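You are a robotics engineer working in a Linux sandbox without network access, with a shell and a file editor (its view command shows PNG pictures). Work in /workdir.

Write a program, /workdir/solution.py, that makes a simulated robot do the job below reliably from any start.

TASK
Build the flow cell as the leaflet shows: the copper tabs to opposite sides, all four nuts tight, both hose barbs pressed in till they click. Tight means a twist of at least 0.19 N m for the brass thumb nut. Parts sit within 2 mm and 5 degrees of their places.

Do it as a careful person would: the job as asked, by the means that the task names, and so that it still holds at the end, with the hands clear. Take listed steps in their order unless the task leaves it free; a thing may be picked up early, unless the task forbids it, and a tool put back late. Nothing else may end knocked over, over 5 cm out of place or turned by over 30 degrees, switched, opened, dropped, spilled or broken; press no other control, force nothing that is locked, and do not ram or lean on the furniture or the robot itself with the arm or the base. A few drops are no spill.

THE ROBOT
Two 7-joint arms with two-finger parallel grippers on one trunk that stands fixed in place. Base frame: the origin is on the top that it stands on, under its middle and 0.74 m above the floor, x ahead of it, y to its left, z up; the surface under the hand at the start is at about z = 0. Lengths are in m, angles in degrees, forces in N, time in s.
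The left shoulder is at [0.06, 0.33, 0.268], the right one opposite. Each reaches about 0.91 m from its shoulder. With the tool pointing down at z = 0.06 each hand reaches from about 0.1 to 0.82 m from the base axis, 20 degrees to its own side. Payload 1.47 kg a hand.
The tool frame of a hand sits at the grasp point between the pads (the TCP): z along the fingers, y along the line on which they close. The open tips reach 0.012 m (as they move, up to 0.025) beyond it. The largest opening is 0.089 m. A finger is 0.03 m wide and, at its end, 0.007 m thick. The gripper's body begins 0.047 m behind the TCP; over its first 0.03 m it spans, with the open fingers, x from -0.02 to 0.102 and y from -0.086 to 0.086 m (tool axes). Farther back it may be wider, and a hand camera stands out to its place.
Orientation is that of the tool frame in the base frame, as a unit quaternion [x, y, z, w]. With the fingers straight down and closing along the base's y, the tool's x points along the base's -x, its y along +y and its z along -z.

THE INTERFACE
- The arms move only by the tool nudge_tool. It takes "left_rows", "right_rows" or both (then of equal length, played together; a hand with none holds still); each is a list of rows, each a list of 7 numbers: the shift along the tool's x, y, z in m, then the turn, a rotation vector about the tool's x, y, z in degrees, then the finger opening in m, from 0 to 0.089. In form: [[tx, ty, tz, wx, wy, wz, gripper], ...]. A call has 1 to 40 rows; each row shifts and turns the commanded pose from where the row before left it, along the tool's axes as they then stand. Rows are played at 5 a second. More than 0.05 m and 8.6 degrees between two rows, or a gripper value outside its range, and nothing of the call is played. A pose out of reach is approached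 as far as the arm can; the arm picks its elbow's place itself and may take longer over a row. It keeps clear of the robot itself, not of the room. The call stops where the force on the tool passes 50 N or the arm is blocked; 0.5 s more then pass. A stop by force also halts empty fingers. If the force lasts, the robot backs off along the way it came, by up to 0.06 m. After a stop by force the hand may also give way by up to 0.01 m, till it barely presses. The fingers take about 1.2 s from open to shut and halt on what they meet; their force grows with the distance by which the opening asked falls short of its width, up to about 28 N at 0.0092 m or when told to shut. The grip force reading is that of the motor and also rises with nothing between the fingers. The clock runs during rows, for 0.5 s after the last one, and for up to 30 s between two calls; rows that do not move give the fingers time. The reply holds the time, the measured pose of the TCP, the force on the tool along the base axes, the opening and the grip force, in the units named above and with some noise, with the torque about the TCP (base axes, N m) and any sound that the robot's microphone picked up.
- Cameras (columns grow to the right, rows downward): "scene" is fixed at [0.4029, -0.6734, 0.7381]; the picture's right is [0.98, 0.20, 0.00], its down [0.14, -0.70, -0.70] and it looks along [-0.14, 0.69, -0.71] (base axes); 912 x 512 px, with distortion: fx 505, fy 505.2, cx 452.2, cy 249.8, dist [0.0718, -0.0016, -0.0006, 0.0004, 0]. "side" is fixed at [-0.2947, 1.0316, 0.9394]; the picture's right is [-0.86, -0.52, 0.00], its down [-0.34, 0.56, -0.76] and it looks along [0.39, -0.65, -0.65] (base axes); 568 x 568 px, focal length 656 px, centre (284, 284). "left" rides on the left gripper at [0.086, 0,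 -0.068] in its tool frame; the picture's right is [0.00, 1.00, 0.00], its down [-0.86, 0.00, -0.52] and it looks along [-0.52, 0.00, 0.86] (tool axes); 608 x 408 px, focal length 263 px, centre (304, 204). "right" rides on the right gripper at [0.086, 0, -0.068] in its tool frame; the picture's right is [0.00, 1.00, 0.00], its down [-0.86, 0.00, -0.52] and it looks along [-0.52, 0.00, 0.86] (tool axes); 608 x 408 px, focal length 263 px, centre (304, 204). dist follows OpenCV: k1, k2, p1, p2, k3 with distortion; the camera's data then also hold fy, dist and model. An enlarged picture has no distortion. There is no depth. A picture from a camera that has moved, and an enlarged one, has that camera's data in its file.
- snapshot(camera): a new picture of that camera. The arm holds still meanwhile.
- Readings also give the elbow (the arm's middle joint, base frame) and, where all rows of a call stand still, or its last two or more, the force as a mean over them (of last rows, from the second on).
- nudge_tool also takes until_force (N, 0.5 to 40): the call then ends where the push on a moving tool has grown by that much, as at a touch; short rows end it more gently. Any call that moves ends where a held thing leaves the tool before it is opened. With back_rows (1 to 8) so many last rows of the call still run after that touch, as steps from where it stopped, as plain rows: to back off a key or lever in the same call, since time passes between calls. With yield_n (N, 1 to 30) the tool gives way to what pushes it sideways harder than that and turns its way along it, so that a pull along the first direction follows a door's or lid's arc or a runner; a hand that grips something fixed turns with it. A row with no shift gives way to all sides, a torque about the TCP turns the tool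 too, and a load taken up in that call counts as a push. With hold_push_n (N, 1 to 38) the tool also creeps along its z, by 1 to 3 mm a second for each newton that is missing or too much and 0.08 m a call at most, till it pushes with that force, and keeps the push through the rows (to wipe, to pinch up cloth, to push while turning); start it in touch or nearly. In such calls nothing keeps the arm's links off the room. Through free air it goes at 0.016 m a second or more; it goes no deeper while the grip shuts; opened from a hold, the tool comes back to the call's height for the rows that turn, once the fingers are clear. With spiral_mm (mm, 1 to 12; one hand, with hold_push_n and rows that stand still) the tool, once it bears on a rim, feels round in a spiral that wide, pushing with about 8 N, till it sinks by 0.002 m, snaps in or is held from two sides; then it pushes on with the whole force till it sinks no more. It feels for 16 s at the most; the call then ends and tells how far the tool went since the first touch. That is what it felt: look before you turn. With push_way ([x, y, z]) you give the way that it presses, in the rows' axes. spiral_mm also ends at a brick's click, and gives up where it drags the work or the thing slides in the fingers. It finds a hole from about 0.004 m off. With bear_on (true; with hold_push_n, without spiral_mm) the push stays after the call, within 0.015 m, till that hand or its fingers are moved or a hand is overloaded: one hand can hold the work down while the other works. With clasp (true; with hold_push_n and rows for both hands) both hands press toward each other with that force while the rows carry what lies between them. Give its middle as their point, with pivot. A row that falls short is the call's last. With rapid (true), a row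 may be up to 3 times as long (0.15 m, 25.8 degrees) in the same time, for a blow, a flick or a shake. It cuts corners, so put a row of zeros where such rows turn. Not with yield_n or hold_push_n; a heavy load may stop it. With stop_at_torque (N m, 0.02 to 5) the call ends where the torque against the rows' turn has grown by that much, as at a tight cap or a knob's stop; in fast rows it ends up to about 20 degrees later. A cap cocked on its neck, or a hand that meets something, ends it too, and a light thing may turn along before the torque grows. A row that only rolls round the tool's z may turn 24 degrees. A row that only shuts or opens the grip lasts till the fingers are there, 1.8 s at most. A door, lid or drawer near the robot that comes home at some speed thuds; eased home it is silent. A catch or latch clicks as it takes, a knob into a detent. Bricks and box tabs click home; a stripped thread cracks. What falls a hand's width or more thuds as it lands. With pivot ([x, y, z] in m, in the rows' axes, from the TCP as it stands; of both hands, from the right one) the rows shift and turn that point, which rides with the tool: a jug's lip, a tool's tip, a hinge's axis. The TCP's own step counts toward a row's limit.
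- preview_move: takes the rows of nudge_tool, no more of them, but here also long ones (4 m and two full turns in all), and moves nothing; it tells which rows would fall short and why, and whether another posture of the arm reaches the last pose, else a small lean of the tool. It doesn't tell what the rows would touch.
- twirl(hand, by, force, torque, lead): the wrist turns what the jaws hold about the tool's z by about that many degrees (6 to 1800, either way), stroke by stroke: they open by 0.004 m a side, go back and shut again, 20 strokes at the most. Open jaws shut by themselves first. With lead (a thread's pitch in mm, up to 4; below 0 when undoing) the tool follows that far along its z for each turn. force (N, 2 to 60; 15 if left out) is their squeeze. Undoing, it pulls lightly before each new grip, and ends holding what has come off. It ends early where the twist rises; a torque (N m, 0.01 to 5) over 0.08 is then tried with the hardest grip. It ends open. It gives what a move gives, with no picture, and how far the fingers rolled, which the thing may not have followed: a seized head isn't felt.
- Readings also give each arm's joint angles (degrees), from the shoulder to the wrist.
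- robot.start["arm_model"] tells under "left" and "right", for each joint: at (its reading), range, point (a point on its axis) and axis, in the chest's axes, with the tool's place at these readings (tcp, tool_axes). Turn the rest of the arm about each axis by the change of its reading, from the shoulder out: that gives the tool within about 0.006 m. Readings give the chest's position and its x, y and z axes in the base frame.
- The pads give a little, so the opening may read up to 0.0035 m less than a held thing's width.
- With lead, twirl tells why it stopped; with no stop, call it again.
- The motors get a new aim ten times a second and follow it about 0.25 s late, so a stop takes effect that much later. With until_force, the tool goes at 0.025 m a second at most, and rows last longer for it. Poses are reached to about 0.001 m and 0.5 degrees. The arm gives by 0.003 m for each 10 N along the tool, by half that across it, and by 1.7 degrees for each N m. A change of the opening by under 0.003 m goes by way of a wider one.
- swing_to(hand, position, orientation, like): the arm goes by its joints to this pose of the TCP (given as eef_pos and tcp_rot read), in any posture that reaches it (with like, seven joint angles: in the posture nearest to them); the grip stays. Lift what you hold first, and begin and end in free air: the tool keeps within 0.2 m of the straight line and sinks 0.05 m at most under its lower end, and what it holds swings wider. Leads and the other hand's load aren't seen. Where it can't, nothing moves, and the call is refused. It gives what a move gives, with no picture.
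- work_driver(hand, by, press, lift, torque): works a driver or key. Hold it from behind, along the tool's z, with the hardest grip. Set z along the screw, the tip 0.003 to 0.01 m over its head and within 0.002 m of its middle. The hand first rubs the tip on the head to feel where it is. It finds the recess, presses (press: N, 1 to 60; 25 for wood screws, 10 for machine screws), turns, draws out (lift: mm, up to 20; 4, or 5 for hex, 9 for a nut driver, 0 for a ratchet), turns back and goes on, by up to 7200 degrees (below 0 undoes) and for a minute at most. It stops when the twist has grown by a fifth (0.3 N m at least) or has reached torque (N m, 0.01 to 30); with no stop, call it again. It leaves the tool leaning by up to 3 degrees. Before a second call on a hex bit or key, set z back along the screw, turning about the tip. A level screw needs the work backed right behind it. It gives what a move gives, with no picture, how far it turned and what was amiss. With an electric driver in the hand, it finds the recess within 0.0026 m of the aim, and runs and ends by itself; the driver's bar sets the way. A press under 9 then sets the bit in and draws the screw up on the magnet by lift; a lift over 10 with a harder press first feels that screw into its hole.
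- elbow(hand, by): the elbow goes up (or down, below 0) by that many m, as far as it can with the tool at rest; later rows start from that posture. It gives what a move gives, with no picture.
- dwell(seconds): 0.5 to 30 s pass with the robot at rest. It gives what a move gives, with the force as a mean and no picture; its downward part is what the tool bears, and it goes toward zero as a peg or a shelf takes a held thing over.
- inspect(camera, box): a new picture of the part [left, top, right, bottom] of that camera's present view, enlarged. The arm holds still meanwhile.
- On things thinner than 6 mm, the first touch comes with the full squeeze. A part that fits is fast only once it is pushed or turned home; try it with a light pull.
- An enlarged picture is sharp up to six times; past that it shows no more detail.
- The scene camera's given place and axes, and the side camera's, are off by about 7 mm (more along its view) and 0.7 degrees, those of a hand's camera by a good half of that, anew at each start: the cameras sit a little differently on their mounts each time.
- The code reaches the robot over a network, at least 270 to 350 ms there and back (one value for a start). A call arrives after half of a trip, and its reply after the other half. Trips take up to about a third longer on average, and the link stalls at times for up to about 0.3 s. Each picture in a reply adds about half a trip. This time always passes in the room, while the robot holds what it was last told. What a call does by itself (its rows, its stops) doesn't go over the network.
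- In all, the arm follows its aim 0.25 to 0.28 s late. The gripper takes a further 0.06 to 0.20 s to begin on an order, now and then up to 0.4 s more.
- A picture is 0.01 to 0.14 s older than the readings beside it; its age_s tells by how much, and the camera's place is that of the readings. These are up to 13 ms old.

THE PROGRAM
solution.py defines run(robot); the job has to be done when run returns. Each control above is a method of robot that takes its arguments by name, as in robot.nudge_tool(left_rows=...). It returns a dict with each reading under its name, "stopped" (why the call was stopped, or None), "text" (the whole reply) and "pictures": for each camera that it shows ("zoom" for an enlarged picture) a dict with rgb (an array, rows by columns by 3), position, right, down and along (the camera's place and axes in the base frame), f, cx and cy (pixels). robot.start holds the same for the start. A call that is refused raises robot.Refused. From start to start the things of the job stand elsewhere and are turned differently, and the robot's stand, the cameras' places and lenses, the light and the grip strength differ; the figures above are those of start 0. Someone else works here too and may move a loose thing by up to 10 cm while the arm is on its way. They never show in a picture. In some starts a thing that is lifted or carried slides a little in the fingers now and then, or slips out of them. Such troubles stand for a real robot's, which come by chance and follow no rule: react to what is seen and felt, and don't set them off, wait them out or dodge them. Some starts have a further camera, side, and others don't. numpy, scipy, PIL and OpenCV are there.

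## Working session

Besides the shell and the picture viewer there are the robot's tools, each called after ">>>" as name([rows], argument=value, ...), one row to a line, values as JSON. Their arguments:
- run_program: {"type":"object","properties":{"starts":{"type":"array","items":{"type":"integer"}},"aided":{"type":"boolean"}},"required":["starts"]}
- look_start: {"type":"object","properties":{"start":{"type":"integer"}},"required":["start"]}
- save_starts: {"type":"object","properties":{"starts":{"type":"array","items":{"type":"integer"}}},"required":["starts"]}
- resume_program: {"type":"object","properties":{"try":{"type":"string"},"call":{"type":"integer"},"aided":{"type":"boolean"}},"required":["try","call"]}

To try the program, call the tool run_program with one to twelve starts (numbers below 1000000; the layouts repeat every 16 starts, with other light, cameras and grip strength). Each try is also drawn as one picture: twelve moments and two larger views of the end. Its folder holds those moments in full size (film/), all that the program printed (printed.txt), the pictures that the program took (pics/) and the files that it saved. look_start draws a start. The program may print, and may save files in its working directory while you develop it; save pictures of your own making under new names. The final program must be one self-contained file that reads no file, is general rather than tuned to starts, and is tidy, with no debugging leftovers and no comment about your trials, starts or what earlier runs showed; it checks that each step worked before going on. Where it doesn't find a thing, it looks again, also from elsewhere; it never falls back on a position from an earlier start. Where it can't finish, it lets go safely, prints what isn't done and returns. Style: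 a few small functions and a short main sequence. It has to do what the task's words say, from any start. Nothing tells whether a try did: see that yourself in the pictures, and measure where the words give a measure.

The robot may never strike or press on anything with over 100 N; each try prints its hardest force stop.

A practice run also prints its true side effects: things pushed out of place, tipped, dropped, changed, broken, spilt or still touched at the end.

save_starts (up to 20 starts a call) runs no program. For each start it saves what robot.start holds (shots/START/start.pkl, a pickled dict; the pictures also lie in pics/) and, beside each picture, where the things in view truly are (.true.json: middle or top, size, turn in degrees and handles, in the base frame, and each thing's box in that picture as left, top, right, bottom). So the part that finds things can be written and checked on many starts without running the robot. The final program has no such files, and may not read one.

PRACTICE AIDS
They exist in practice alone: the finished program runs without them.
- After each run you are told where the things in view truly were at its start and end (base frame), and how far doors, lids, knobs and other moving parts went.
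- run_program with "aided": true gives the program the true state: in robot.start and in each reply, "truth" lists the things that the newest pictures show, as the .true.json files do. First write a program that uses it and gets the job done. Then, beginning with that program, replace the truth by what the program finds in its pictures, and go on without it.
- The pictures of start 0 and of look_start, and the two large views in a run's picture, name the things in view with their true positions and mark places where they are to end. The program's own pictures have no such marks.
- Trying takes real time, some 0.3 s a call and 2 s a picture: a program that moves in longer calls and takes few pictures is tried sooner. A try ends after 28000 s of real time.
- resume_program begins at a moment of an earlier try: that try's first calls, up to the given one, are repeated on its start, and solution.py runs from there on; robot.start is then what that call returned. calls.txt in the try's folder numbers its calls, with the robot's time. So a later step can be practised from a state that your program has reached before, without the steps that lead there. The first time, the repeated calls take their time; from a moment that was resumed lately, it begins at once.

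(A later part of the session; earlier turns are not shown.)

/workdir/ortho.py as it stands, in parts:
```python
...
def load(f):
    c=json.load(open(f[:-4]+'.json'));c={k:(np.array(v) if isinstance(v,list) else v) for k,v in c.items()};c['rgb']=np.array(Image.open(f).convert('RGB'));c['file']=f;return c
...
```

```bash
cd /workdir && ls && cat src/a_geometry.py && cat src/b_vision.py
```

```text
ba0.py
dev.py
kin.py
kin0.py
lib0.py
mont.py
ortho.py
pics
runs
short.sh
shots
solution.py
src
start0
t.py
truth.py
v
"""Builds the flow cell of the leaflet: nine plates, four washers, four nuts, two hose barbs.

Both hand cameras are calibrated on the cell's base. Every part is found by colour, measured by
fitting its outline to close pictures, measured again in the hand, put in by touch and checked.
"""
from functools import lru_cache

import cv2
import numpy as np
from scipy.spatial.transform import Rotation


class Trouble(Exception):
    """A step did not work out."""


# ---------------------------------------------------------------- shapes and poses

X, Y, Z = np.eye(3)


def mm(*rows):
    """Rounded prisms: x, y, half length, half width, corner radius, bottom, top."""
    return np.array(rows, float).reshape(-1, 7) / 1000


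def disc(radius, bottom, top, x=0, y=0):
    return x, y, radius, radius, radius, bottom, top


def sheet(thickness):
    return 0, 0, 44, 26, 3, 0, thickness


def pin_holes(thickness):
    return [disc(3.1, 0, thickness, x) for x in (-35, 35)]


CORNERS = [(52.5, 33), (-52.5, -33), (52.5, -33), (-52.5, 33)]
PORTS = [(16, 0), (-16, 0)]
SOLIDS = {
    'base': mm((0, 0, 75, 55, 0, 0, 15), (0, 0, 44, 26, 0, 15, 18),
               *[disc(2.5, 18, 67.5, x) for x in (-35, 35)], *[disc(3, 15, 92.5, *c) for c in CORNERS]),
    'collector': mm(sheet(3), (59, 0, 15, 10, 0, 0, 3)),
    'graphite': mm(sheet(12)),
    'gasket': mm(sheet(2.5)),
    'membrane': mm(sheet(4)),
    'insulator': mm(sheet(5)),
    'end plate': mm((0, 0, 65, 45, 5, 0, 12), (0, 0, 28, 16, 3, 12, 26)),
    'washer': mm(disc(8, 0, 8)),
    'nut': mm(disc(13, 0, 13)),
    'barb': mm(disc(6.5, 10, 23), disc(2.5, 0, 10), disc(3, 23, 37)),
}
HOLES = {
    'collector': mm(*pin_holes(3), disc(2.3, 0, 3, 64)),
    'graphite': mm(*pin_holes(12)),
    'gasket': mm(*pin_holes(2.5), (0, 0, 24, 17, 0, 0, 2.5)),
    'membrane': mm(*pin_holes(4), (0, 0, 22, 15, 0, 3.5, 4)),
    'insulator': mm(*pin_holes(5)),
    'end plate': mm(*[disc(3.6, 0, 12, *c) for c in CORNERS], *[disc(3, 12, 26, *c) for c in PORTS]),
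    'washer': mm(disc(3.4, 0, 8)),
    'nut': mm(disc(3.2, 0, 13)),
}
ROUND = ('washer', 'nut', 'barb')


def unit(v):
    return v / np.maximum(np.linalg.norm(v, axis=-1, keepdims=True), 1e-12)


def rot(axis, degrees):
    """Rotation matrices about the x, y or z axis."""
    angle = np.radians(np.asarray(degrees, float))
    i = 'xyz'.index(axis)
    j, k = (i + 1) % 3, (i + 2) % 3
    R = np.zeros(angle.shape + (3, 3))
    R[..., i, i] = 1
    R[..., j, j] = R[..., k, k] = np.cos(angle)
    R[..., k, j], R[..., j, k] = np.sin(angle), -np.sin(angle)
    return R


def turned(vector):
    return Rotation.from_rotvec(vector).as_matrix()


def turn_of(R):
    return Rotation.from_matrix(R).as_rotvec()


class Pose:
    """A frame: its origin p and its axes, the columns of R."""

    def __init__(self, p=(0, 0, 0), R=np.eye(3)):
        self.p, self.R = np.array(p, float), np.array(R, float)

    def __matmul__(self, other):
        return Pose(self.out(other.p), self.R @ other.R)

    def __add__(self, shift):
        return Pose(self.p + shift, self.R)

    def inverse(self):
        return Pose(-self.p @ self.R, self.R.T)

    def out(self, points):
        return np.asarray(points) @ self.R.T + self.p

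    def into(self, points):
        return (points - self.p) @ self.R

    def nudged(self, twist):
        return Pose(self.p + twist[:3], turned(twist[3:]) @ self.R)

    @property
    def yaw(self):
        return np.degrees(np.arctan2(self.R[1, 0], self.R[0, 0]))

    @property
    def tilt(self):
        return np.degrees(np.arccos(min(1, abs(self.R[2, 2]))))


def apart(a, b):
    """The level distance of two poses."""
    return np.linalg.norm((a.p - b.p)[:2])


def distance(prisms, points):
    """The signed distance from points to the nearest of some prisms."""
    x, y, a, b, r, bottom, top = prisms.T
    u, v = np.abs(points[..., :1] - x) - a + r, np.abs(points[..., 1:2] - y) - b + r
    side = np.hypot(np.maximum(u, 0), np.maximum(v, 0)) + np.minimum(np.maximum(u, v), 0) - r
    rise = np.maximum(bottom - points[..., 2:], points[..., 2:] - top)
    return (np.hypot(np.maximum(side, 0), np.maximum(rise, 0)) + np.minimum(np.maximum(side, rise), 0)).min(-1)


@lru_cache(None)
def rim(prism):
    """Points round a prism's outline with their outward normals."""
    x, y, a, b, r = prism[:5]
    points, normals = [], []
    for k, (sx, sy) in enumerate(((1, 1), (-1, 1), (-1, -1), (1, -1))):
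        corner = np.array([x + sx * (a - r), y + sy * (b - r), 0])
        for angle in 90 * (k + np.linspace(0, 1, 2 * int(3 + r * 300) + 1)[1::2]) if r else ():
            normals.append(rot('z', angle) @ X)
            points.append(corner + r * normals[-1])
        normal, length = rot('z', 90 * k + 90) @ X, 2 * ((a, b)[k % 2] - r)
        for s in np.linspace(0, length, 2 * int(length / .0025) + 1)[1::2]:
            normals.append(normal)
            points.append(corner + r * normal + s * np.cross(Z, normal))
    return np.array(points), np.array(normals)


# ---------------------------------------------------------------- pictures

class Lens:
    """What is known of a hand's camera: how it really sits, and the bench top's colour in it."""

    def __init__(self):
        self.error, self.bench = Pose(), np.full(3, 150.)


class View:
    """A picture of a hand's camera, with the finger frames that may hide things in it."""

    def __init__(self, picture, lens, fingers=()):
        axes = Rotation.from_matrix(np.c_[picture['right'], picture['down'], picture['along']]).as_matrix()
        self.told, self.lens, self.fingers = Pose(picture['position'], axes), lens, fingers
        self.f, self.centre = picture['f'], np.array([picture['cx'], picture['cy']]) - .5
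        self.rgb = picture['rgb']

    @property
    def camera(self):
        return self.told @ self.lens.error

    def project(self, points):
        q = self.camera.into(points)
        return self.f * q[..., :2] / np.maximum(q[..., 2:], 1e-3) + self.centre

    def inside(self, uv, margin=2):
        return np.all((uv > margin) & (uv < np.array(self.rgb.shape[1::-1]) - 1 - margin), -1)

    def shades(self):
        return cv2.GaussianBlur(np.log(self.rgb.astype(np.float32) + 25), (0, 0), .7)


def sample(image, uv):
    uv = uv.astype(np.float32)
    return cv2.remap(image, uv[..., 0], uv[..., 1], cv2.INTER_LINEAR, borderMode=cv2.BORDER_REPLICATE)


def contour(kind, eye):
    """The edges of a shape as seen from eye: points, tangents, outward normals, and if they are skyline."""
    edges = []
    for prism in SOLIDS[kind]:
        points, normals = rim(tuple(prism))
        tangents, faces = np.cross(Z, normals), np.sum((eye - points) * normals, 1) > 0
        edges += [(points + prism[6] * Z, tangents, normals, ~faces),
                  (points[faces] + prism[5] * Z, tangents[faces], normals[faces], faces[faces])]
        heights = np.linspace(prism[5], prism[6], 2 * int((prism[6] - prism[5]) / .002) + 1)[1::2, None] * Z
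        for i in np.flatnonzero(faces != np.roll(faces, 1)) if prism[4] == prism[2] else ():
            normal, ones = unit(normals[i] + normals[i - 1]), np.ones((len(heights), 1))
            edges.append((prism[:2] @ [X, Y] + prism[4] * normal + heights, ones * Z, ones * normal, ones[:, 0] > 0))
    for prism in HOLES.get(kind, ()):
        points, normals = rim(tuple(prism))
        edges.append((points + prism[6] * Z, np.cross(Z, normals), -normals, np.zeros(len(points), bool)))
    return [np.concatenate(column) for column in zip(*edges)]


def hidden(points, eye, prisms):
    """Which points lie behind some prisms."""
    steps = np.r_[.001, .002:.02:.002, .02:.11:.004][:, None]
    return distance(prisms, points[:, None] + unit(eye - points)[:, None] * steps).min(1) < -.0002


def visible_edges(kind, pose, view, covers=()):
    """The edges of a thing that a view shows, in the thing's frame."""
    eye = view.camera.p
    edges = contour(kind, pose.into(eye))
    world = pose.out(edges[0])
    seen = view.inside(view.project(world)) & ~hidden(edges[0], pose.into(eye), SOLIDS[kind])
    for frame, prisms in (*view.fingers, *covers):
        seen &= ~hidden(frame.into(world), frame.into(eye), prisms)
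    return [column[seen] for column in edges]


def edge_offsets(view, image, pose, edges, reach):
    """How far (m) the picture's edges lie from the given ones, their strength, and how a shift shows."""
    points = pose.out(edges[0])
    uv, q = view.project(points), view.camera.into(points)
    across = unit(view.project(pose.out(edges[0] + 1e-4 * edges[1])) - uv)[:, ::-1] * [1, -1]
    across *= np.sign(np.sum((view.project(pose.out(edges[0] + 1e-4 * edges[2])) - uv) * across, 1))[:, None]
    pixel = q[:, 2] / view.f
    span = max(reach / np.median(pixel), 1.5)
    steps = np.arange(-np.ceil(span) - 2, np.ceil(span) + 3)
    profile = sample(image, uv[:, None] + across[:, None] * steps[:, None])
    slope = profile[:, :-2] - profile[:, 2:]
    slope = np.linalg.norm(slope, axis=2) if image.ndim == 3 else np.maximum(slope, 0)
    before, middle, after = slope[:, :-2], slope[:, 1:-1], slope[:, 2:]
    peaks = np.sqrt(middle) * (middle > before) * (middle >= after) * np.exp(-.7 * (steps[2:-2] / span) ** 2)
    best = np.arange(len(uv)), peaks.argmax(1)
    fine = .5 * (after - before)[best] / np.maximum((2 * middle - before - after)[best], 1e-6)
    strength = np.where(peaks[best] > 0, middle[best], 0)
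    pull = np.c_[across, -np.sum(across * q[:, :2], 1) / q[:, 2]]
    return (steps[2:-2][best[1]] + np.clip(fine, -1, 1)) * pixel, strength, pull, pixel


FREE = np.array([.05, .05, .05, .5, .5, .5])
FLAT = np.array([.05, .05, 1e-5, 1e-5, 1e-5, .5])
FINE = (.002, .0015, .001, .001, .0006, .0006, .0005)


def fit(kind, pose, views, give=FREE, reaches=FINE, images=None, covers=(), lens=None):
    """Fits a shape's edges to views; gives its pose and the share of edges that were met.

    give tells how far each of the six freedoms may stray. With images, the skyline is fitted to
    these likeness maps instead. With lens, the error of that camera's mount is fitted too.
    """
    start, share = pose, 0
    shown = images or [view.shades() for view in views]
    edges = [visible_edges(kind, pose, view, covers) for view in views]
    edges = [[column[e[3]] for column in e] if images else e for e in edges]
    prior = 1 / np.r_[give, np.repeat((.01, .03) if lens else (1e-6, 1e-6), 3)] ** 2
    for reach in reaches:
        rows = []
        for view, image, edge in zip(views, shown, edges):
            if len(edge[0]):
                offset, strength, pull, pixel = edge_offsets(view, image, pose, edge, reach)
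                points, camera = pose.out(edge[0]), view.camera
                push = pull @ camera.R.T
                rows.append(np.c_[offset, strength, pixel, push, np.cross(points - pose.p, push),
                                  -pull, -np.cross(camera.into(points), pull)])
        if not rows:
            return pose, 0
        offset, strength, pixel, jacobian = np.split(np.concatenate(rows), [1, 2, 3], 1)
        offset, strength, pixel = offset[:, 0], strength[:, 0], pixel[:, 0]
        drift = np.r_[pose.p - start.p, turn_of(pose.R @ start.R.T), np.zeros(6)]
        step = np.zeros(12)
        for scale in (reach, reach / 2, reach / 4, reach / 4):
            scale = np.maximum(scale, .5 * pixel)
            weight = np.minimum(strength / .15, 1) / (1 + ((offset - jacobian @ step) / scale) ** 2) ** 2 / (3 * scale) ** 2
            weighted = jacobian.T * weight
            step = np.linalg.solve(weighted @ jacobian + np.diag(prior), weighted @ offset - prior * drift)
        pose = pose.nudged(step[:6])
        if lens:
            lens.error = lens.error @ Pose(step[6:9], turned(step[9:]))
        share = np.mean((np.abs(offset) < np.maximum(.0004, pixel)) & (strength > .06))
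    return pose, share
```

```bash
cd /workdir && cat kin.py lib0.py dev.py t.py truth.py ortho.py mont.py; ls runs
```

```text
SHOULDER={'left':np.array([.06,.33,.268]),'right':np.array([.06,-.33,.268])}
SIGN={'left':np.array([-1,1,-1,1,-1,1,-1]),'right':np.ones(7)}
LO=np.array([-175,-116,-175,-3,-175,-95,-175.]);HI=np.array([175,118,175,181,175,178,175.])
UP=np.array([.0525,0,.293]);FORE=np.array([.3425,0,.0775]);WRIST=np.array([.076,0,-.247]);FLIP=np.diag([1.,-1,-1])
def rot(axis,deg):
    a=np.radians(np.asarray(deg,float));c,s=np.cos(a),np.sin(a);i='xyz'.index(axis);j,k=(i+1)%3,(i+2)%3
    R=np.zeros(a.shape+(3,3));R[...,i,i]=1;R[...,j,j]=c;R[...,k,k]=c;R[...,j,k]=-s;R[...,k,j]=s
    return R
def unit(v): return v/np.maximum(np.linalg.norm(v,axis=-1,keepdims=True),1e-12)
def fk(h,q):
    q=np.asarray(q,float)*SIGN[h]
    R3=rot('z',q[...,0])@rot('y',q[...,1])@rot('z',q[...,2]);E=SHOULDER[h]+R3@UP
    R4=R3@rot('y',q[...,3]-90);W=E+R4@FORE
    R6=R4@rot('x',q[...,4])@rot('y',q[...,5]-90)
    return W+R6@WRIST,R6@rot('z',-q[...,6])@FLIP,E,W,R4
def ik(h,p,R):
    q7=np.tile(np.arange(-174,175,2.),2);side=np.repeat([1,-1],len(q7)//2)
    R6=R@FLIP@rot('z',q7);d=p-R6@WRIST-SHOULDER[h];a6=R6[:,:,1];L=np.linalg.norm(d,axis=1)
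    with np.errstate(invalid='ignore'):
        bend=np.degrees(np.arccos((L*L-UP@UP-FORE@FORE)/(2*np.linalg.norm(UP)*np.linalg.norm(FORE))))
        q4=90+bend-np.degrees(np.arctan2(UP[2],UP[0])-np.arctan2(FORE[2],FORE[0]))
        d4=rot('y',90-q4)@UP+FORE
        u=d-a6*np.sum(d*a6,1)[:,None];c=d4[:,0]/np.linalg.norm(u,axis=1);u=unit(u)
        f=u*c[:,None]+np.cross(a6,u)*(side*np.sqrt(1-c*c))[:,None]
        z=(d-f*d4[:,:1])/d4[:,2:];R4=np.stack([f,np.cross(z,f),z],-1)
        R3=R4@rot('y',90-q4);M=R4.transpose(0,2,1)@R6
        q=np.degrees(np.stack([np.arctan2(R3[:,1,2],R3[:,0,2]),np.arccos(np.clip(R3[:,2,2],-1,1)),np.arctan2(R3[:,2,1],-R3[:,2,0]),
            np.radians(q4),np.arctan2(M[:,2,1],M[:,1,1]),np.arctan2(M[:,0,2],M[:,0,0])+np.pi/2,np.radians(q7)],1))
        q=np.r_[q,q*[1,-1,1,1,1,1,1]+[180,0,180,0,0,0,0]]
        q=(q+178)%360-178
        q=q*SIGN[h]
        return q[np.all((q>LO)&(q<HI),1)]
import numpy as np, pickle
from scipy.spatial.transform import Rotation as Rot
def down(yaw=0,pitch=0):
    return Rot.from_euler('z',yaw,degrees=True).as_matrix()@np.diag([-1.,1,-1])@Rot.from_euler('y',pitch,degrees=True).as_matrix()
CAM=np.array([0.086,0,-0.068])
class Bot:
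    def __init__(s,robot):
        s.r=robot; s.last=dict(robot.start); s.grip={'left':.089,'right':.089}; s.log=[]
    def pose(s,h): return np.array(s.last[h+'_eef_pos']),Rot.from_quat(s.last[h+'_tcp_rot']).as_matrix()
    def rows(s,h,p,R,g,step=.04):
        p0,R0=s.pose(h); w=Rot.from_matrix(R0.T@R).as_rotvec()
        n=int(max(1,np.ceil(np.linalg.norm(p-p0)/step),np.ceil(np.degrees(np.linalg.norm(w))/8)))
        rows=[];Rk=R0
        for k in range(n):
            rows.append([*map(float,Rk.T@(p-p0)/n),*map(float,np.degrees(w)/n),g]); Rk=Rk@Rot.from_rotvec(w/n).as_matrix()
        return rows
    def call(s,name,**kw):
        r=getattr(s.r,name)(**kw); s.last.update({k:v for k,v in r.items() if k!='pictures'}); return r
    def go(s,h,p,R,g=None,step=.04,still=0,**kw):
        if g is not None: s.grip[h]=g
        p=np.array(p,float)
        rows=s.rows(h,p,R,s.grip[h],step)+[[0,0,0,0,0,0,s.grip[h]]]*still
        while rows:
            r=s.call('nudge_tool',**{h+'_rows':rows[:40]},**kw); rows=rows[40:]
            if r['stopped']: break
        q,Q=s.pose(h)
        extra={k:v for k,v in r.items() if not k.startswith(('left_','right_','chest')) and k not in('text','truth','pictures') and 'allow' not in k and v is not None}
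        print('go',h,np.round(p,4),'err mm',np.round((q-p)*1e3,1),'deg',np.round(Rot.from_matrix(Q@R.T).as_rotvec(degrees=True),2),'F',s.last[h+'_ft_force'],'w',s.last[h+'_gripper_width'],s.last[h+'_gripper_force'],'J',s.last[h+'_joint angles'],extra)
        return r
    def aim(s,h,target,yaw,pitch,dist,**kw):
        R=down(yaw,pitch); al=R@np.array([-.5168,0,.8561]); c=np.array(target)-al*dist
        return s.go(h,c-R@CAM,R,**kw)
    def snap(s,h,zoom=1,c=(304,204),tag=''):
        if zoom==1: p=s.r.snapshot(camera=h)['pictures'][h]
        else: p=s.r.inspect(camera=h,box=[c[0]-304/zoom,c[1]-204/zoom,c[0]+304/zoom,c[1]+204/zoom])['pictures']['zoom']
        return p
import glob,json,os
for _f in sorted(glob.glob('/workdir/src/[a-d]_*.py')): exec(compile(open(_f).read(),_f,'exec'))
from ortho import load
from mont import mont
np.set_printoptions(precision=2,suppress=True,linewidth=200)
def draw(view,things,covers=(),scale=1,crop=None):
    im=cv2.resize(view.rgb,None,fx=scale,fy=scale,interpolation=cv2.INTER_CUBIC)
    for kind,pose in things:
        e=visible_edges(kind,pose,view,covers)
        for u,v in (view.project(pose.out(e[0]))+.5)*scale: im[int(v),int(u)]=(0,255,0)
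    if crop: h,w=im.shape[:2]; im=im[h//2-crop:h//2+crop,w//2-crop:w//2+crop]
    return im
def show(p): return '%s yaw %.2f tilt %.2f'%(p.p*1000,p.yaw,p.tilt)
exec(open('dev.py').read())
f=[x for x in sorted(glob.glob('runs/007_start0/pics/*.png')) if '/000_' not in x];tags=open('runs/007_start0/tags.txt').read().split()
L={'l':Lens(),'r':Lens()}
V={}
for i,(x,t) in enumerate(zip(f,tags)): V.setdefault(t+('R' if i>25 else ''),[]).append(View(load(x),L['r' if i>25 else 'l']))
def dims(kind,pose,views,free,lens=None,give=FREE):
    # coordinate descent on listed groups of entries
    for it in range(3):
        pose,sh=fit(kind,pose,views,give,(.001,.0006,.0005),lens=lens)
        for name,(tab,idx) in free.items():
            T=tab[kind];best=[];base=T.copy();ds=np.arange(-10,11)*1e-4
            for d in ds:
                T[:]=base
                for (i,j) in idx: T[i,j]=base[i,j]+d*(np.sign(base[i,j]) if j<2 else 1)
                s=0
                for v in views:
                    e=v.e if False else contour(kind,pose.into(v.camera.p));ok=v.inside(v.project(pose.out(e[0])));e=[c[ok] for c in e]
                    o,st,_,px=edge_offsets(v,v.sh,pose,e,.0006);s+=np.mean(np.minimum(st/.15,1)*np.exp(-(o/.00025)**2))
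                best.append(s)
            d=ds[np.argmax(np.convolve(best,[1,2,1],'same'))];T[:]=base
            for (i,j) in idx: T[i,j]=base[i,j]+d*(np.sign(base[i,j]) if j<2 else 1)
    print(kind,show(pose),round(sh,2),{n:round(abs(t[kind][ix[0]])*1000,1) for n,(t,ix) in free.items()});return pose
for vs in V.values():
    for v in vs: v.sh=v.shades()
ims=[]
for k,h in(('base','l'),('baseR','r')):
    pose=Pose([.309,.0795,0],rot('z',90))
    for r in((.008,.006,.005,.004,.003),FINE,FINE): pose,sh=fit('base',pose,V[k],FLAT,r,lens=L[h])
    print(show(pose),sh,L[h].error.p*1e3,np.degrees(turn_of(L[h].error.R)))
    S=SOLIDS;rr=lambda rows:[(i,j) for i in rows for j in(2,3,4)]
    pose=dims('base',pose,V[k],dict(a=(S,[(0,2)]),b=(S,[(0,3)]),top=(S,[(0,6),(1,5)]),pa=(S,[(1,2)]),pb=(S,[(1,3)]),ptop=(S,[(1,6)]),px=(S,[(2,0),(3,0)]),pr=(S,rr((2,3))),pt=(S,[(2,6),(3,6)]),sx=(S,[(i,0) for i in range(4,8)]),sy=(S,[(i,1) for i in range(4,8)]),sr=(S,rr(range(4,8))),st=(S,[(i,6) for i in range(4,8)])),L[h],FLAT)
    print(L[h].error.p*1e3,np.degrees(turn_of(L[h].error.R)))
    ims.append(draw(V[k][0],[('base',pose)]))
H=HOLES
for t,kind,p,yaw in(('coll','collector',[.443,.4215,.014],-2),('graph','graphite',[.34,.547,0],158),('gask','gasket',[.438,.251,.014],-2),('memb','membrane',[.179,.512,.014],13),('insul','insulator',[.198,.429,.014],13),('endR','end plate',[.155,-.167,0],130),('nut','nut',[.354,.204,0],0),('washer','washer',[.467,.172,0],0),('barb','barb',[.3995,.0254,0],0)):
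    pose,sh=fit(kind,Pose(p,rot('z',yaw)),V[t])
    nh=len(H.get(kind,()))
    if kind=='barb': fr=dict(r=(S,rr([0])),z0=(S,[(0,5),(1,6)]),z1=(S,[(0,6),(2,5)]),r1=(S,rr([1])),r2=(S,rr([2])),z2=(S,[(2,6)]))
    elif kind in ROUND: fr=dict(r=(S,rr([0])),z0=(S,[(0,5)]),hr=(H,rr([0])))
    else:
        fr=dict(a=(S,[(0,2)]),b=(S,[(0,3)]),z0=(S,[(0,5)]),hr=(H,rr([0,1])),hx=(H,[(0,0),(1,0)]))
        if kind in('gasket','membrane'): fr.update(wa=(H,[(2,2)]),wb=(H,[(2,3)]))
        if kind=='collector': fr.update(tx=(S,[(1,0)]),tb=(S,[(1,3)]),thx=(H,[(2,0)]),thr=(H,rr([2])))
        if kind=='end plate': fr.update(hr=(H,rr(range(4))),hx=(H,[(i,0) for i in range(4)]),hy=(H,[(i,1) for i in range(4)]),px=(H,[(4,0),(5,0)]),pr=(H,rr((4,5))),ba=(S,[(1,2)]),bb=(S,[(1,3)]),bt=(S,[(1,6),]))
    pose=dims(kind,pose,V[t],fr,give=FLAT if kind=='barb' else FREE);ims.append(draw(V[t][-1],[(kind,pose)]))
mont(ims,'v/a.png',4,.75)
import json,glob,pickle,sys
def truth(s):
    out=[]
    for f in sorted(glob.glob(f'shots/{s}/pics/*.true.json')):
        for t in json.load(open(f))['things']:
            if not any(o['name']==t['name'] and o.get('centre')==t.get('centre') for o in out): out.append(t)
    return sorted(out,key=lambda t:t['name'])
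if __name__=='__main__':
  for s in sys.argv[1:]:
    d=pickle.load(open(f'shots/{s}/start.pkl','rb'))
    print('==',s,'L',d['left_eef_pos'],d['left_tcp_rot'],'R',d['right_eef_pos'],d['right_tcp_rot'],'chest',d['chest position'],d['arm_model']['left']['point'][0],d['arm_model']['right']['point'][0])
    last=None
    for t in truth(s):
        if t['name']!=last: print('\n ' if last else ' ',t['name'][:10],end=': ')
        last=t['name']
        print(t.get('centre'),int(t.get('yaw',0)),('T%s'%t.get('tilt')) if t.get('tilt') else '',end='; ')
    print()
import json,glob,numpy as np,cv2
from PIL import Image
def load(f):
    c=json.load(open(f[:-4]+'.json'));c={k:(np.array(v) if isinstance(v,list) else v) for k,v in c.items()};c['rgb']=np.array(Image.open(f).convert('RGB'));c['file']=f;return c
def survey(s):
    d=(glob.glob(f'runs/005_start{s}')+glob.glob(f'runs/006_start{s}'))[0]
    return [load(f) for f in sorted(glob.glob(d+'/pics/*.png')) if '/000_' not in f]
if __name__=='__main__':
  ims=[]
  for s in range(16):
    X,Y=np.meshgrid(np.arange(.8,-.05,-.0028),np.arange(1.0,-.7,-.0028),indexing='ij');P=np.stack([X,Y,X*0+.01],-1)
    best=np.full(X.shape,9.);out=np.zeros(X.shape+(3,),np.uint8)
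    for c in survey(s):
        q=(P-c['position'])@np.array([c['right'],c['down'],c['along']]).T
        u=c['f']*q[...,0]/q[...,2]+c['cx'];v=c['f']*q[...,1]/q[...,2]+c['cy']
        ok=(q[...,2]>0)&(u>0)&(u<607)&(v>0)&(v<375)&((v<238)|(abs(u-304)<85))
        d=np.where(ok,np.linalg.norm(q,axis=-1),9);m=d<best;best[m]=d[m]
        out[m]=cv2.remap(c['rgb'],u.astype('f4'),v.astype('f4'),1)[m]
    ims.append(out)
  from mont import mont
  mont(ims,'v/a.png',3)
import sys, numpy as np
from PIL import Image, ImageDraw
def mont(files,out,cols,scale=1.0,labels=None):
    ims=[Image.open(f).convert('RGB') if isinstance(f,str) else Image.fromarray(f) for f in files]
    w=int(max(i.width for i in ims)*scale);h=int(max(i.height for i in ims)*scale)
    rows=(len(ims)+cols-1)//cols
    M=Image.new('RGB',(w*cols,h*rows))
    for k,i in enumerate(ims):
        i=i.resize((int(i.width*scale),int(i.height*scale)),Image.LANCZOS)
        d=ImageDraw.Draw(i); d.text((3,3),str(labels[k] if labels else (files[k][-40:] if isinstance(files[k],str) else k)),fill=(255,255,0))
        M.paste(i,((k%cols)*w,(k//cols)*h))
    M.save(out)
if __name__=='__main__':
    mont(sys.argv[4:],sys.argv[1],int(sys.argv[2]),float(sys.argv[3]))
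002_start0
003_start0
004_start10
005_start0
005_start3
005_start8
005_start9
006_start1
006_start10
006_start11
006_start12
006_start13
006_start14
006_start15
006_start2
006_start4
006_start5
006_start6
006_start7
007_start0
```

```bash
cd /workdir && for s in 0 2 9; do python3 truth.py $s; done; python3 -c "
import json
d=json.load(open('shots/0/pics/000_scene.true.json'))
print(d.keys())
for t in d['things']: print(t)
"
```

```text
== 0 L [0.4632, 0.4532, 0.326] [0.0, 1.0, 0.0, 0.0] R [0.4623, 0.0209, 0.33] [0.0, 1.0, 0.0, 0.0] chest [0.0002, -0.0001, 0.268] [0.06, 0.33, 0.0] [0.06, -0.33, 0.0]
  brass thum: [0.413, 0.136, 0.007] 14 ; [0.354, 0.204, 0.007] -172 ; [0.423, 0.084, 0.007] 14 ; 
  current co: [0.458, 0.421, 0.016] -2 ; [0.456, 0.336, 0.016] -2 ; 
  end plate: [0.155, -0.167, 0.013] 130 ; 
  gasket: [0.438, 0.251, 0.015] -2 ; [0.237, 0.264, 0.015] 13 ; 
  graphite p: [0.34, 0.547, 0.006] 158 ; [0.595, 0.442, 0.006] -164 ; 
  insulator : [0.198, 0.429, 0.017] 13 ; 
  membrane f: [0.179, 0.512, 0.016] 13 ; 
  spring was: [0.467, 0.172, 0.004] -32 ; [0.488, 0.011, 0.004] -104 ; [0.493, -0.073, 0.004] -111 ; [0.25, -0.038, 0.004] -32 ; 
== 2 L [0.1863, 0.7102, 0.2602] [0.0, 1.0, 0.0, 0.0] R [0.4627, 0.0114, 0.2512] [0.0, 1.0, 0.0, 0.0] chest [0.0001, 0.0001, 0.268] [0.06, 0.33, 0.0] [0.06, -0.33, 0.0]
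  brass thum: [0.334, 0.154, 0.007] -88 ; [0.47, -0.192, 0.007] 161 ; [0.46, 0.24, 0.007] 144 ; 
  current co: [0.431, 0.58, 0.016] 3 ; [0.436, 0.496, 0.016] 3 ; 
  end plate: [0.162, -0.065, 0.013] 20 ; 
  gasket: [0.426, 0.41, 0.015] 3 ; [0.261, 0.431, 0.026] 23 T19; 
  graphite p: [0.465, 0.641, 0.016] 107 T25; [0.293, 0.45, 0.021] 27 T19; 
  insulator : [0.192, 0.587, 0.017] 23 ; 
  membrane f: [0.159, 0.665, 0.016] 23 ; 
  spring was: [0.188, 0.077, 0.004] 20 ; [0.31, 0.029, 0.004] 20 ; [0.396, 0.257, 0.004] 33 ; [0.257, 0.122, 0.004] -6 ; 
== 9 L [0.3699, 0.502, 0.3347] [0.0, 1.0, 0.0, 0.0] R [0.4623, 0.022, 0.2709] [0.0, 1.0, 0.0, 0.0] chest [0.0002, -0.0001, 0.268] [0.06, 0.33, 0.0] [0.06, -0.33, 0.0]
  brass thum: [0.519, 0.014, 0.007] -129 ; [0.374, 0.276, 0.007] -89 ; [0.331, -0.003, 0.018] -134 ; 
  current co: [0.344, 0.647, 0.016] 2 ; [0.346, 0.562, 0.016] 2 ; 
  end plate: [0.223, 0.082, 0.013] -166 ; 
  gasket: [0.334, 0.477, 0.015] 2 ; [0.179, 0.477, 0.015] 22 ; 
  graphite p: [0.337, 0.475, 0.023] -53 ; [0.561, 0.668, 0.006] -100 ; 
  insulator : [0.115, 0.635, 0.017] 22 ; 
  membrane f: [0.083, 0.714, 0.016] 22 ; 
  spring was: [0.13, 0.401, 0.004] 154 ; [0.463, -0.048, 0.004] -3 ; [0.362, 0.371, 0.004] -115 ; [0.369, -0.164, 0.004] 110 ; 
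dict_keys(['time_s', 'things'])
{'name': 'current collector', 'centre': [0.458, 0.421, 0.016], 'size': [0.118, 0.052, 0.003], 'yaw': -2.0, 'tilt': 0, 'foot_top_z': [0.014, 0.017], 'box': [535, 137, 584, 153]}
{'name': 'graphite plate', 'centre': [0.34, 0.547, 0.006], 'size': [0.088, 0.052, 0.012], 'yaw': 158.0, 'tilt': 0, 'foot_top_z': [0.0, 0.012], 'box': [499, 106, 537, 129]}
{'name': 'gasket', 'centre': [0.438, 0.251, 0.015], 'size': [0.088, 0.052, 0.002], 'yaw': -2.0, 'tilt': 0, 'foot_top_z': [0.014, 0.017], 'box': [525, 177, 567, 197]}
{'name': 'membrane frame', 'centre': [0.179, 0.512, 0.016], 'size': [0.088, 0.052, 0.004], 'yaw': 13.0, 'tilt': 0, 'foot_top_z': [0.014, 0.018], 'box': [440, 109, 473, 121]}
{'name': 'gasket', 'centre': [0.237, 0.264, 0.015], 'size': [0.088, 0.052, 0.002], 'yaw': 13.0, 'tilt': 0, 'foot_top_z': [0.014, 0.017], 'box': [441, 166, 479, 181]}
{'name': 'graphite plate', 'centre': [0.595, 0.442, 0.006], 'size': [0.088, 0.052, 0.012], 'yaw': -164.0, 'tilt': 0, 'foot_top_z': [0.0, 0.012], 'box': [595, 141, 631, 159]}
{'name': 'current collector', 'centre': [0.456, 0.336, 0.016], 'size': [0.118, 0.052, 0.003], 'yaw': -2.0, 'tilt': 0, 'foot_top_z': [0.014, 0.017], 'box': [530, 156, 582, 175]}
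{'name': 'insulator plate', 'centre': [0.198, 0.429, 0.017], 'size': [0.088, 0.052, 0.005], 'yaw': 13.0, 'tilt': 0, 'foot_top_z': [0.014, 0.019], 'box': [440, 126, 475, 139]}
{'name': 'end plate', 'centre': [0.155, -0.167, 0.013], 'size': [0.13, 0.09, 0.026], 'yaw': 130.0, 'tilt': 0, 'foot_top_z': [0.0, 0.026], 'box': [335, 281, 408, 354]}
{'name': 'spring washer', 'centre': [0.467, 0.172, 0.004], 'size': [0.016, 0.016, 0.008], 'yaw': -32.0, 'tilt': 0, 'foot_top_z': [0.0, 0.008], 'box': [552, 211, 561, 219]}
{'name': 'spring washer', 'centre': [0.488, 0.011, 0.004], 'size': [0.016, 0.016, 0.008], 'yaw': -104.0, 'tilt': 0, 'foot_top_z': [0.0, 0.008], 'box': [558, 266, 567, 275]}
{'name': 'spring washer', 'centre': [0.493, -0.073, 0.004], 'size': [0.016, 0.016, 0.008], 'yaw': -111.0, 'tilt': 0, 'foot_top_z': [0.0, 0.008], 'box': [559, 300, 568, 309]}
{'name': 'spring washer', 'centre': [0.25, -0.038, 0.004], 'size': [0.016, 0.016, 0.008], 'yaw': -32.0, 'tilt': 0, 'foot_top_z': [0.0, 0.008], 'box': [434, 267, 442, 275]}
{'name': 'brass thumb nut', 'centre': [0.413, 0.136, 0.007], 'size': [0.026, 0.026, 0.013], 'yaw': 14.0, 'tilt': 0, 'foot_top_z': [0.0, 0.013], 'box': [524, 216, 536, 227]}
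{'name': 'brass thumb nut', 'centre': [0.354, 0.204, 0.007], 'size': [0.026, 0.026, 0.013], 'yaw': -172.0, 'tilt': 0, 'foot_top_z': [0.0, 0.013], 'box': [500, 193, 512, 203]}
{'name': 'brass thumb nut', 'centre': [0.423, 0.084, 0.007], 'size': [0.026, 0.026, 0.013], 'yaw': 14.0, 'tilt': 0, 'foot_top_z': [0.0, 0.013], 'box': [526, 233, 539, 244]}
```

View /workdir/start0/pics/000_scene.png

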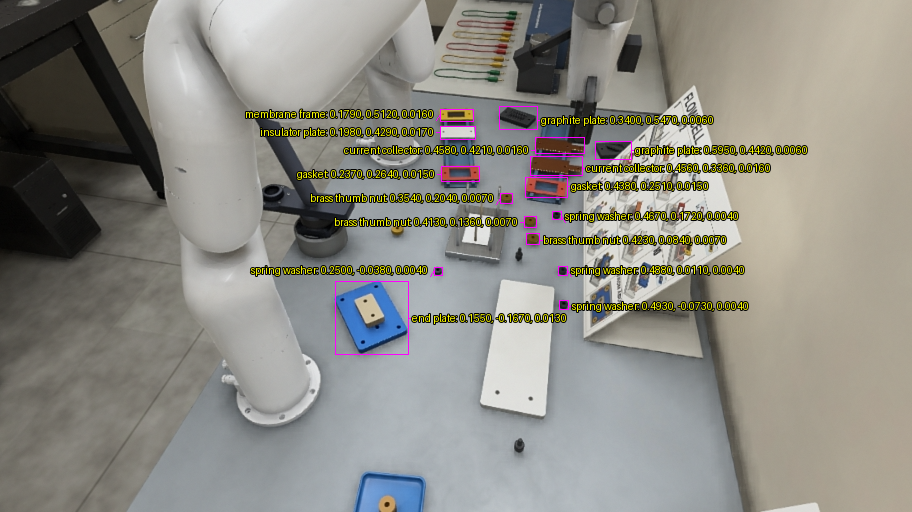

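```bash
cd /workdir && ls runs/002_start0/pics runs/003_start0/pics v | tr '\n' ' '; python3 mont.py v/a.png 5 0.5 runs/002_start0/pics/0*.png
```

```text
runs/002_start0/pics: 000_left.json 000_left.png 000_right.json 000_right.png 000_scene.json 000_scene.png 000_side.json 000_side.png 001_zoom.json 001_zoom.png 002_zoom.json 002_zoom.png 003_zoom.json 003_zoom.png 004_zoom.json 004_zoom.png 006_right.json 006_right.png  runs/003_start0/pics: 000_left.json 000_left.png 000_right.json 000_right.png 000_scene.json 000_scene.png 000_side.json 000_side.png 007_left.json 007_left.png 008_zoom.json 008_zoom.png 011_zoom.json 011_zoom.png 013_zoom.json 013_zoom.png 015_zoom.json 015_zoom.png 018_zoom.json 018_zoom.png 020_zoom.json 020_zoom.png 023_zoom.json 023_zoom.png  v: a.png b.png c.png 
```

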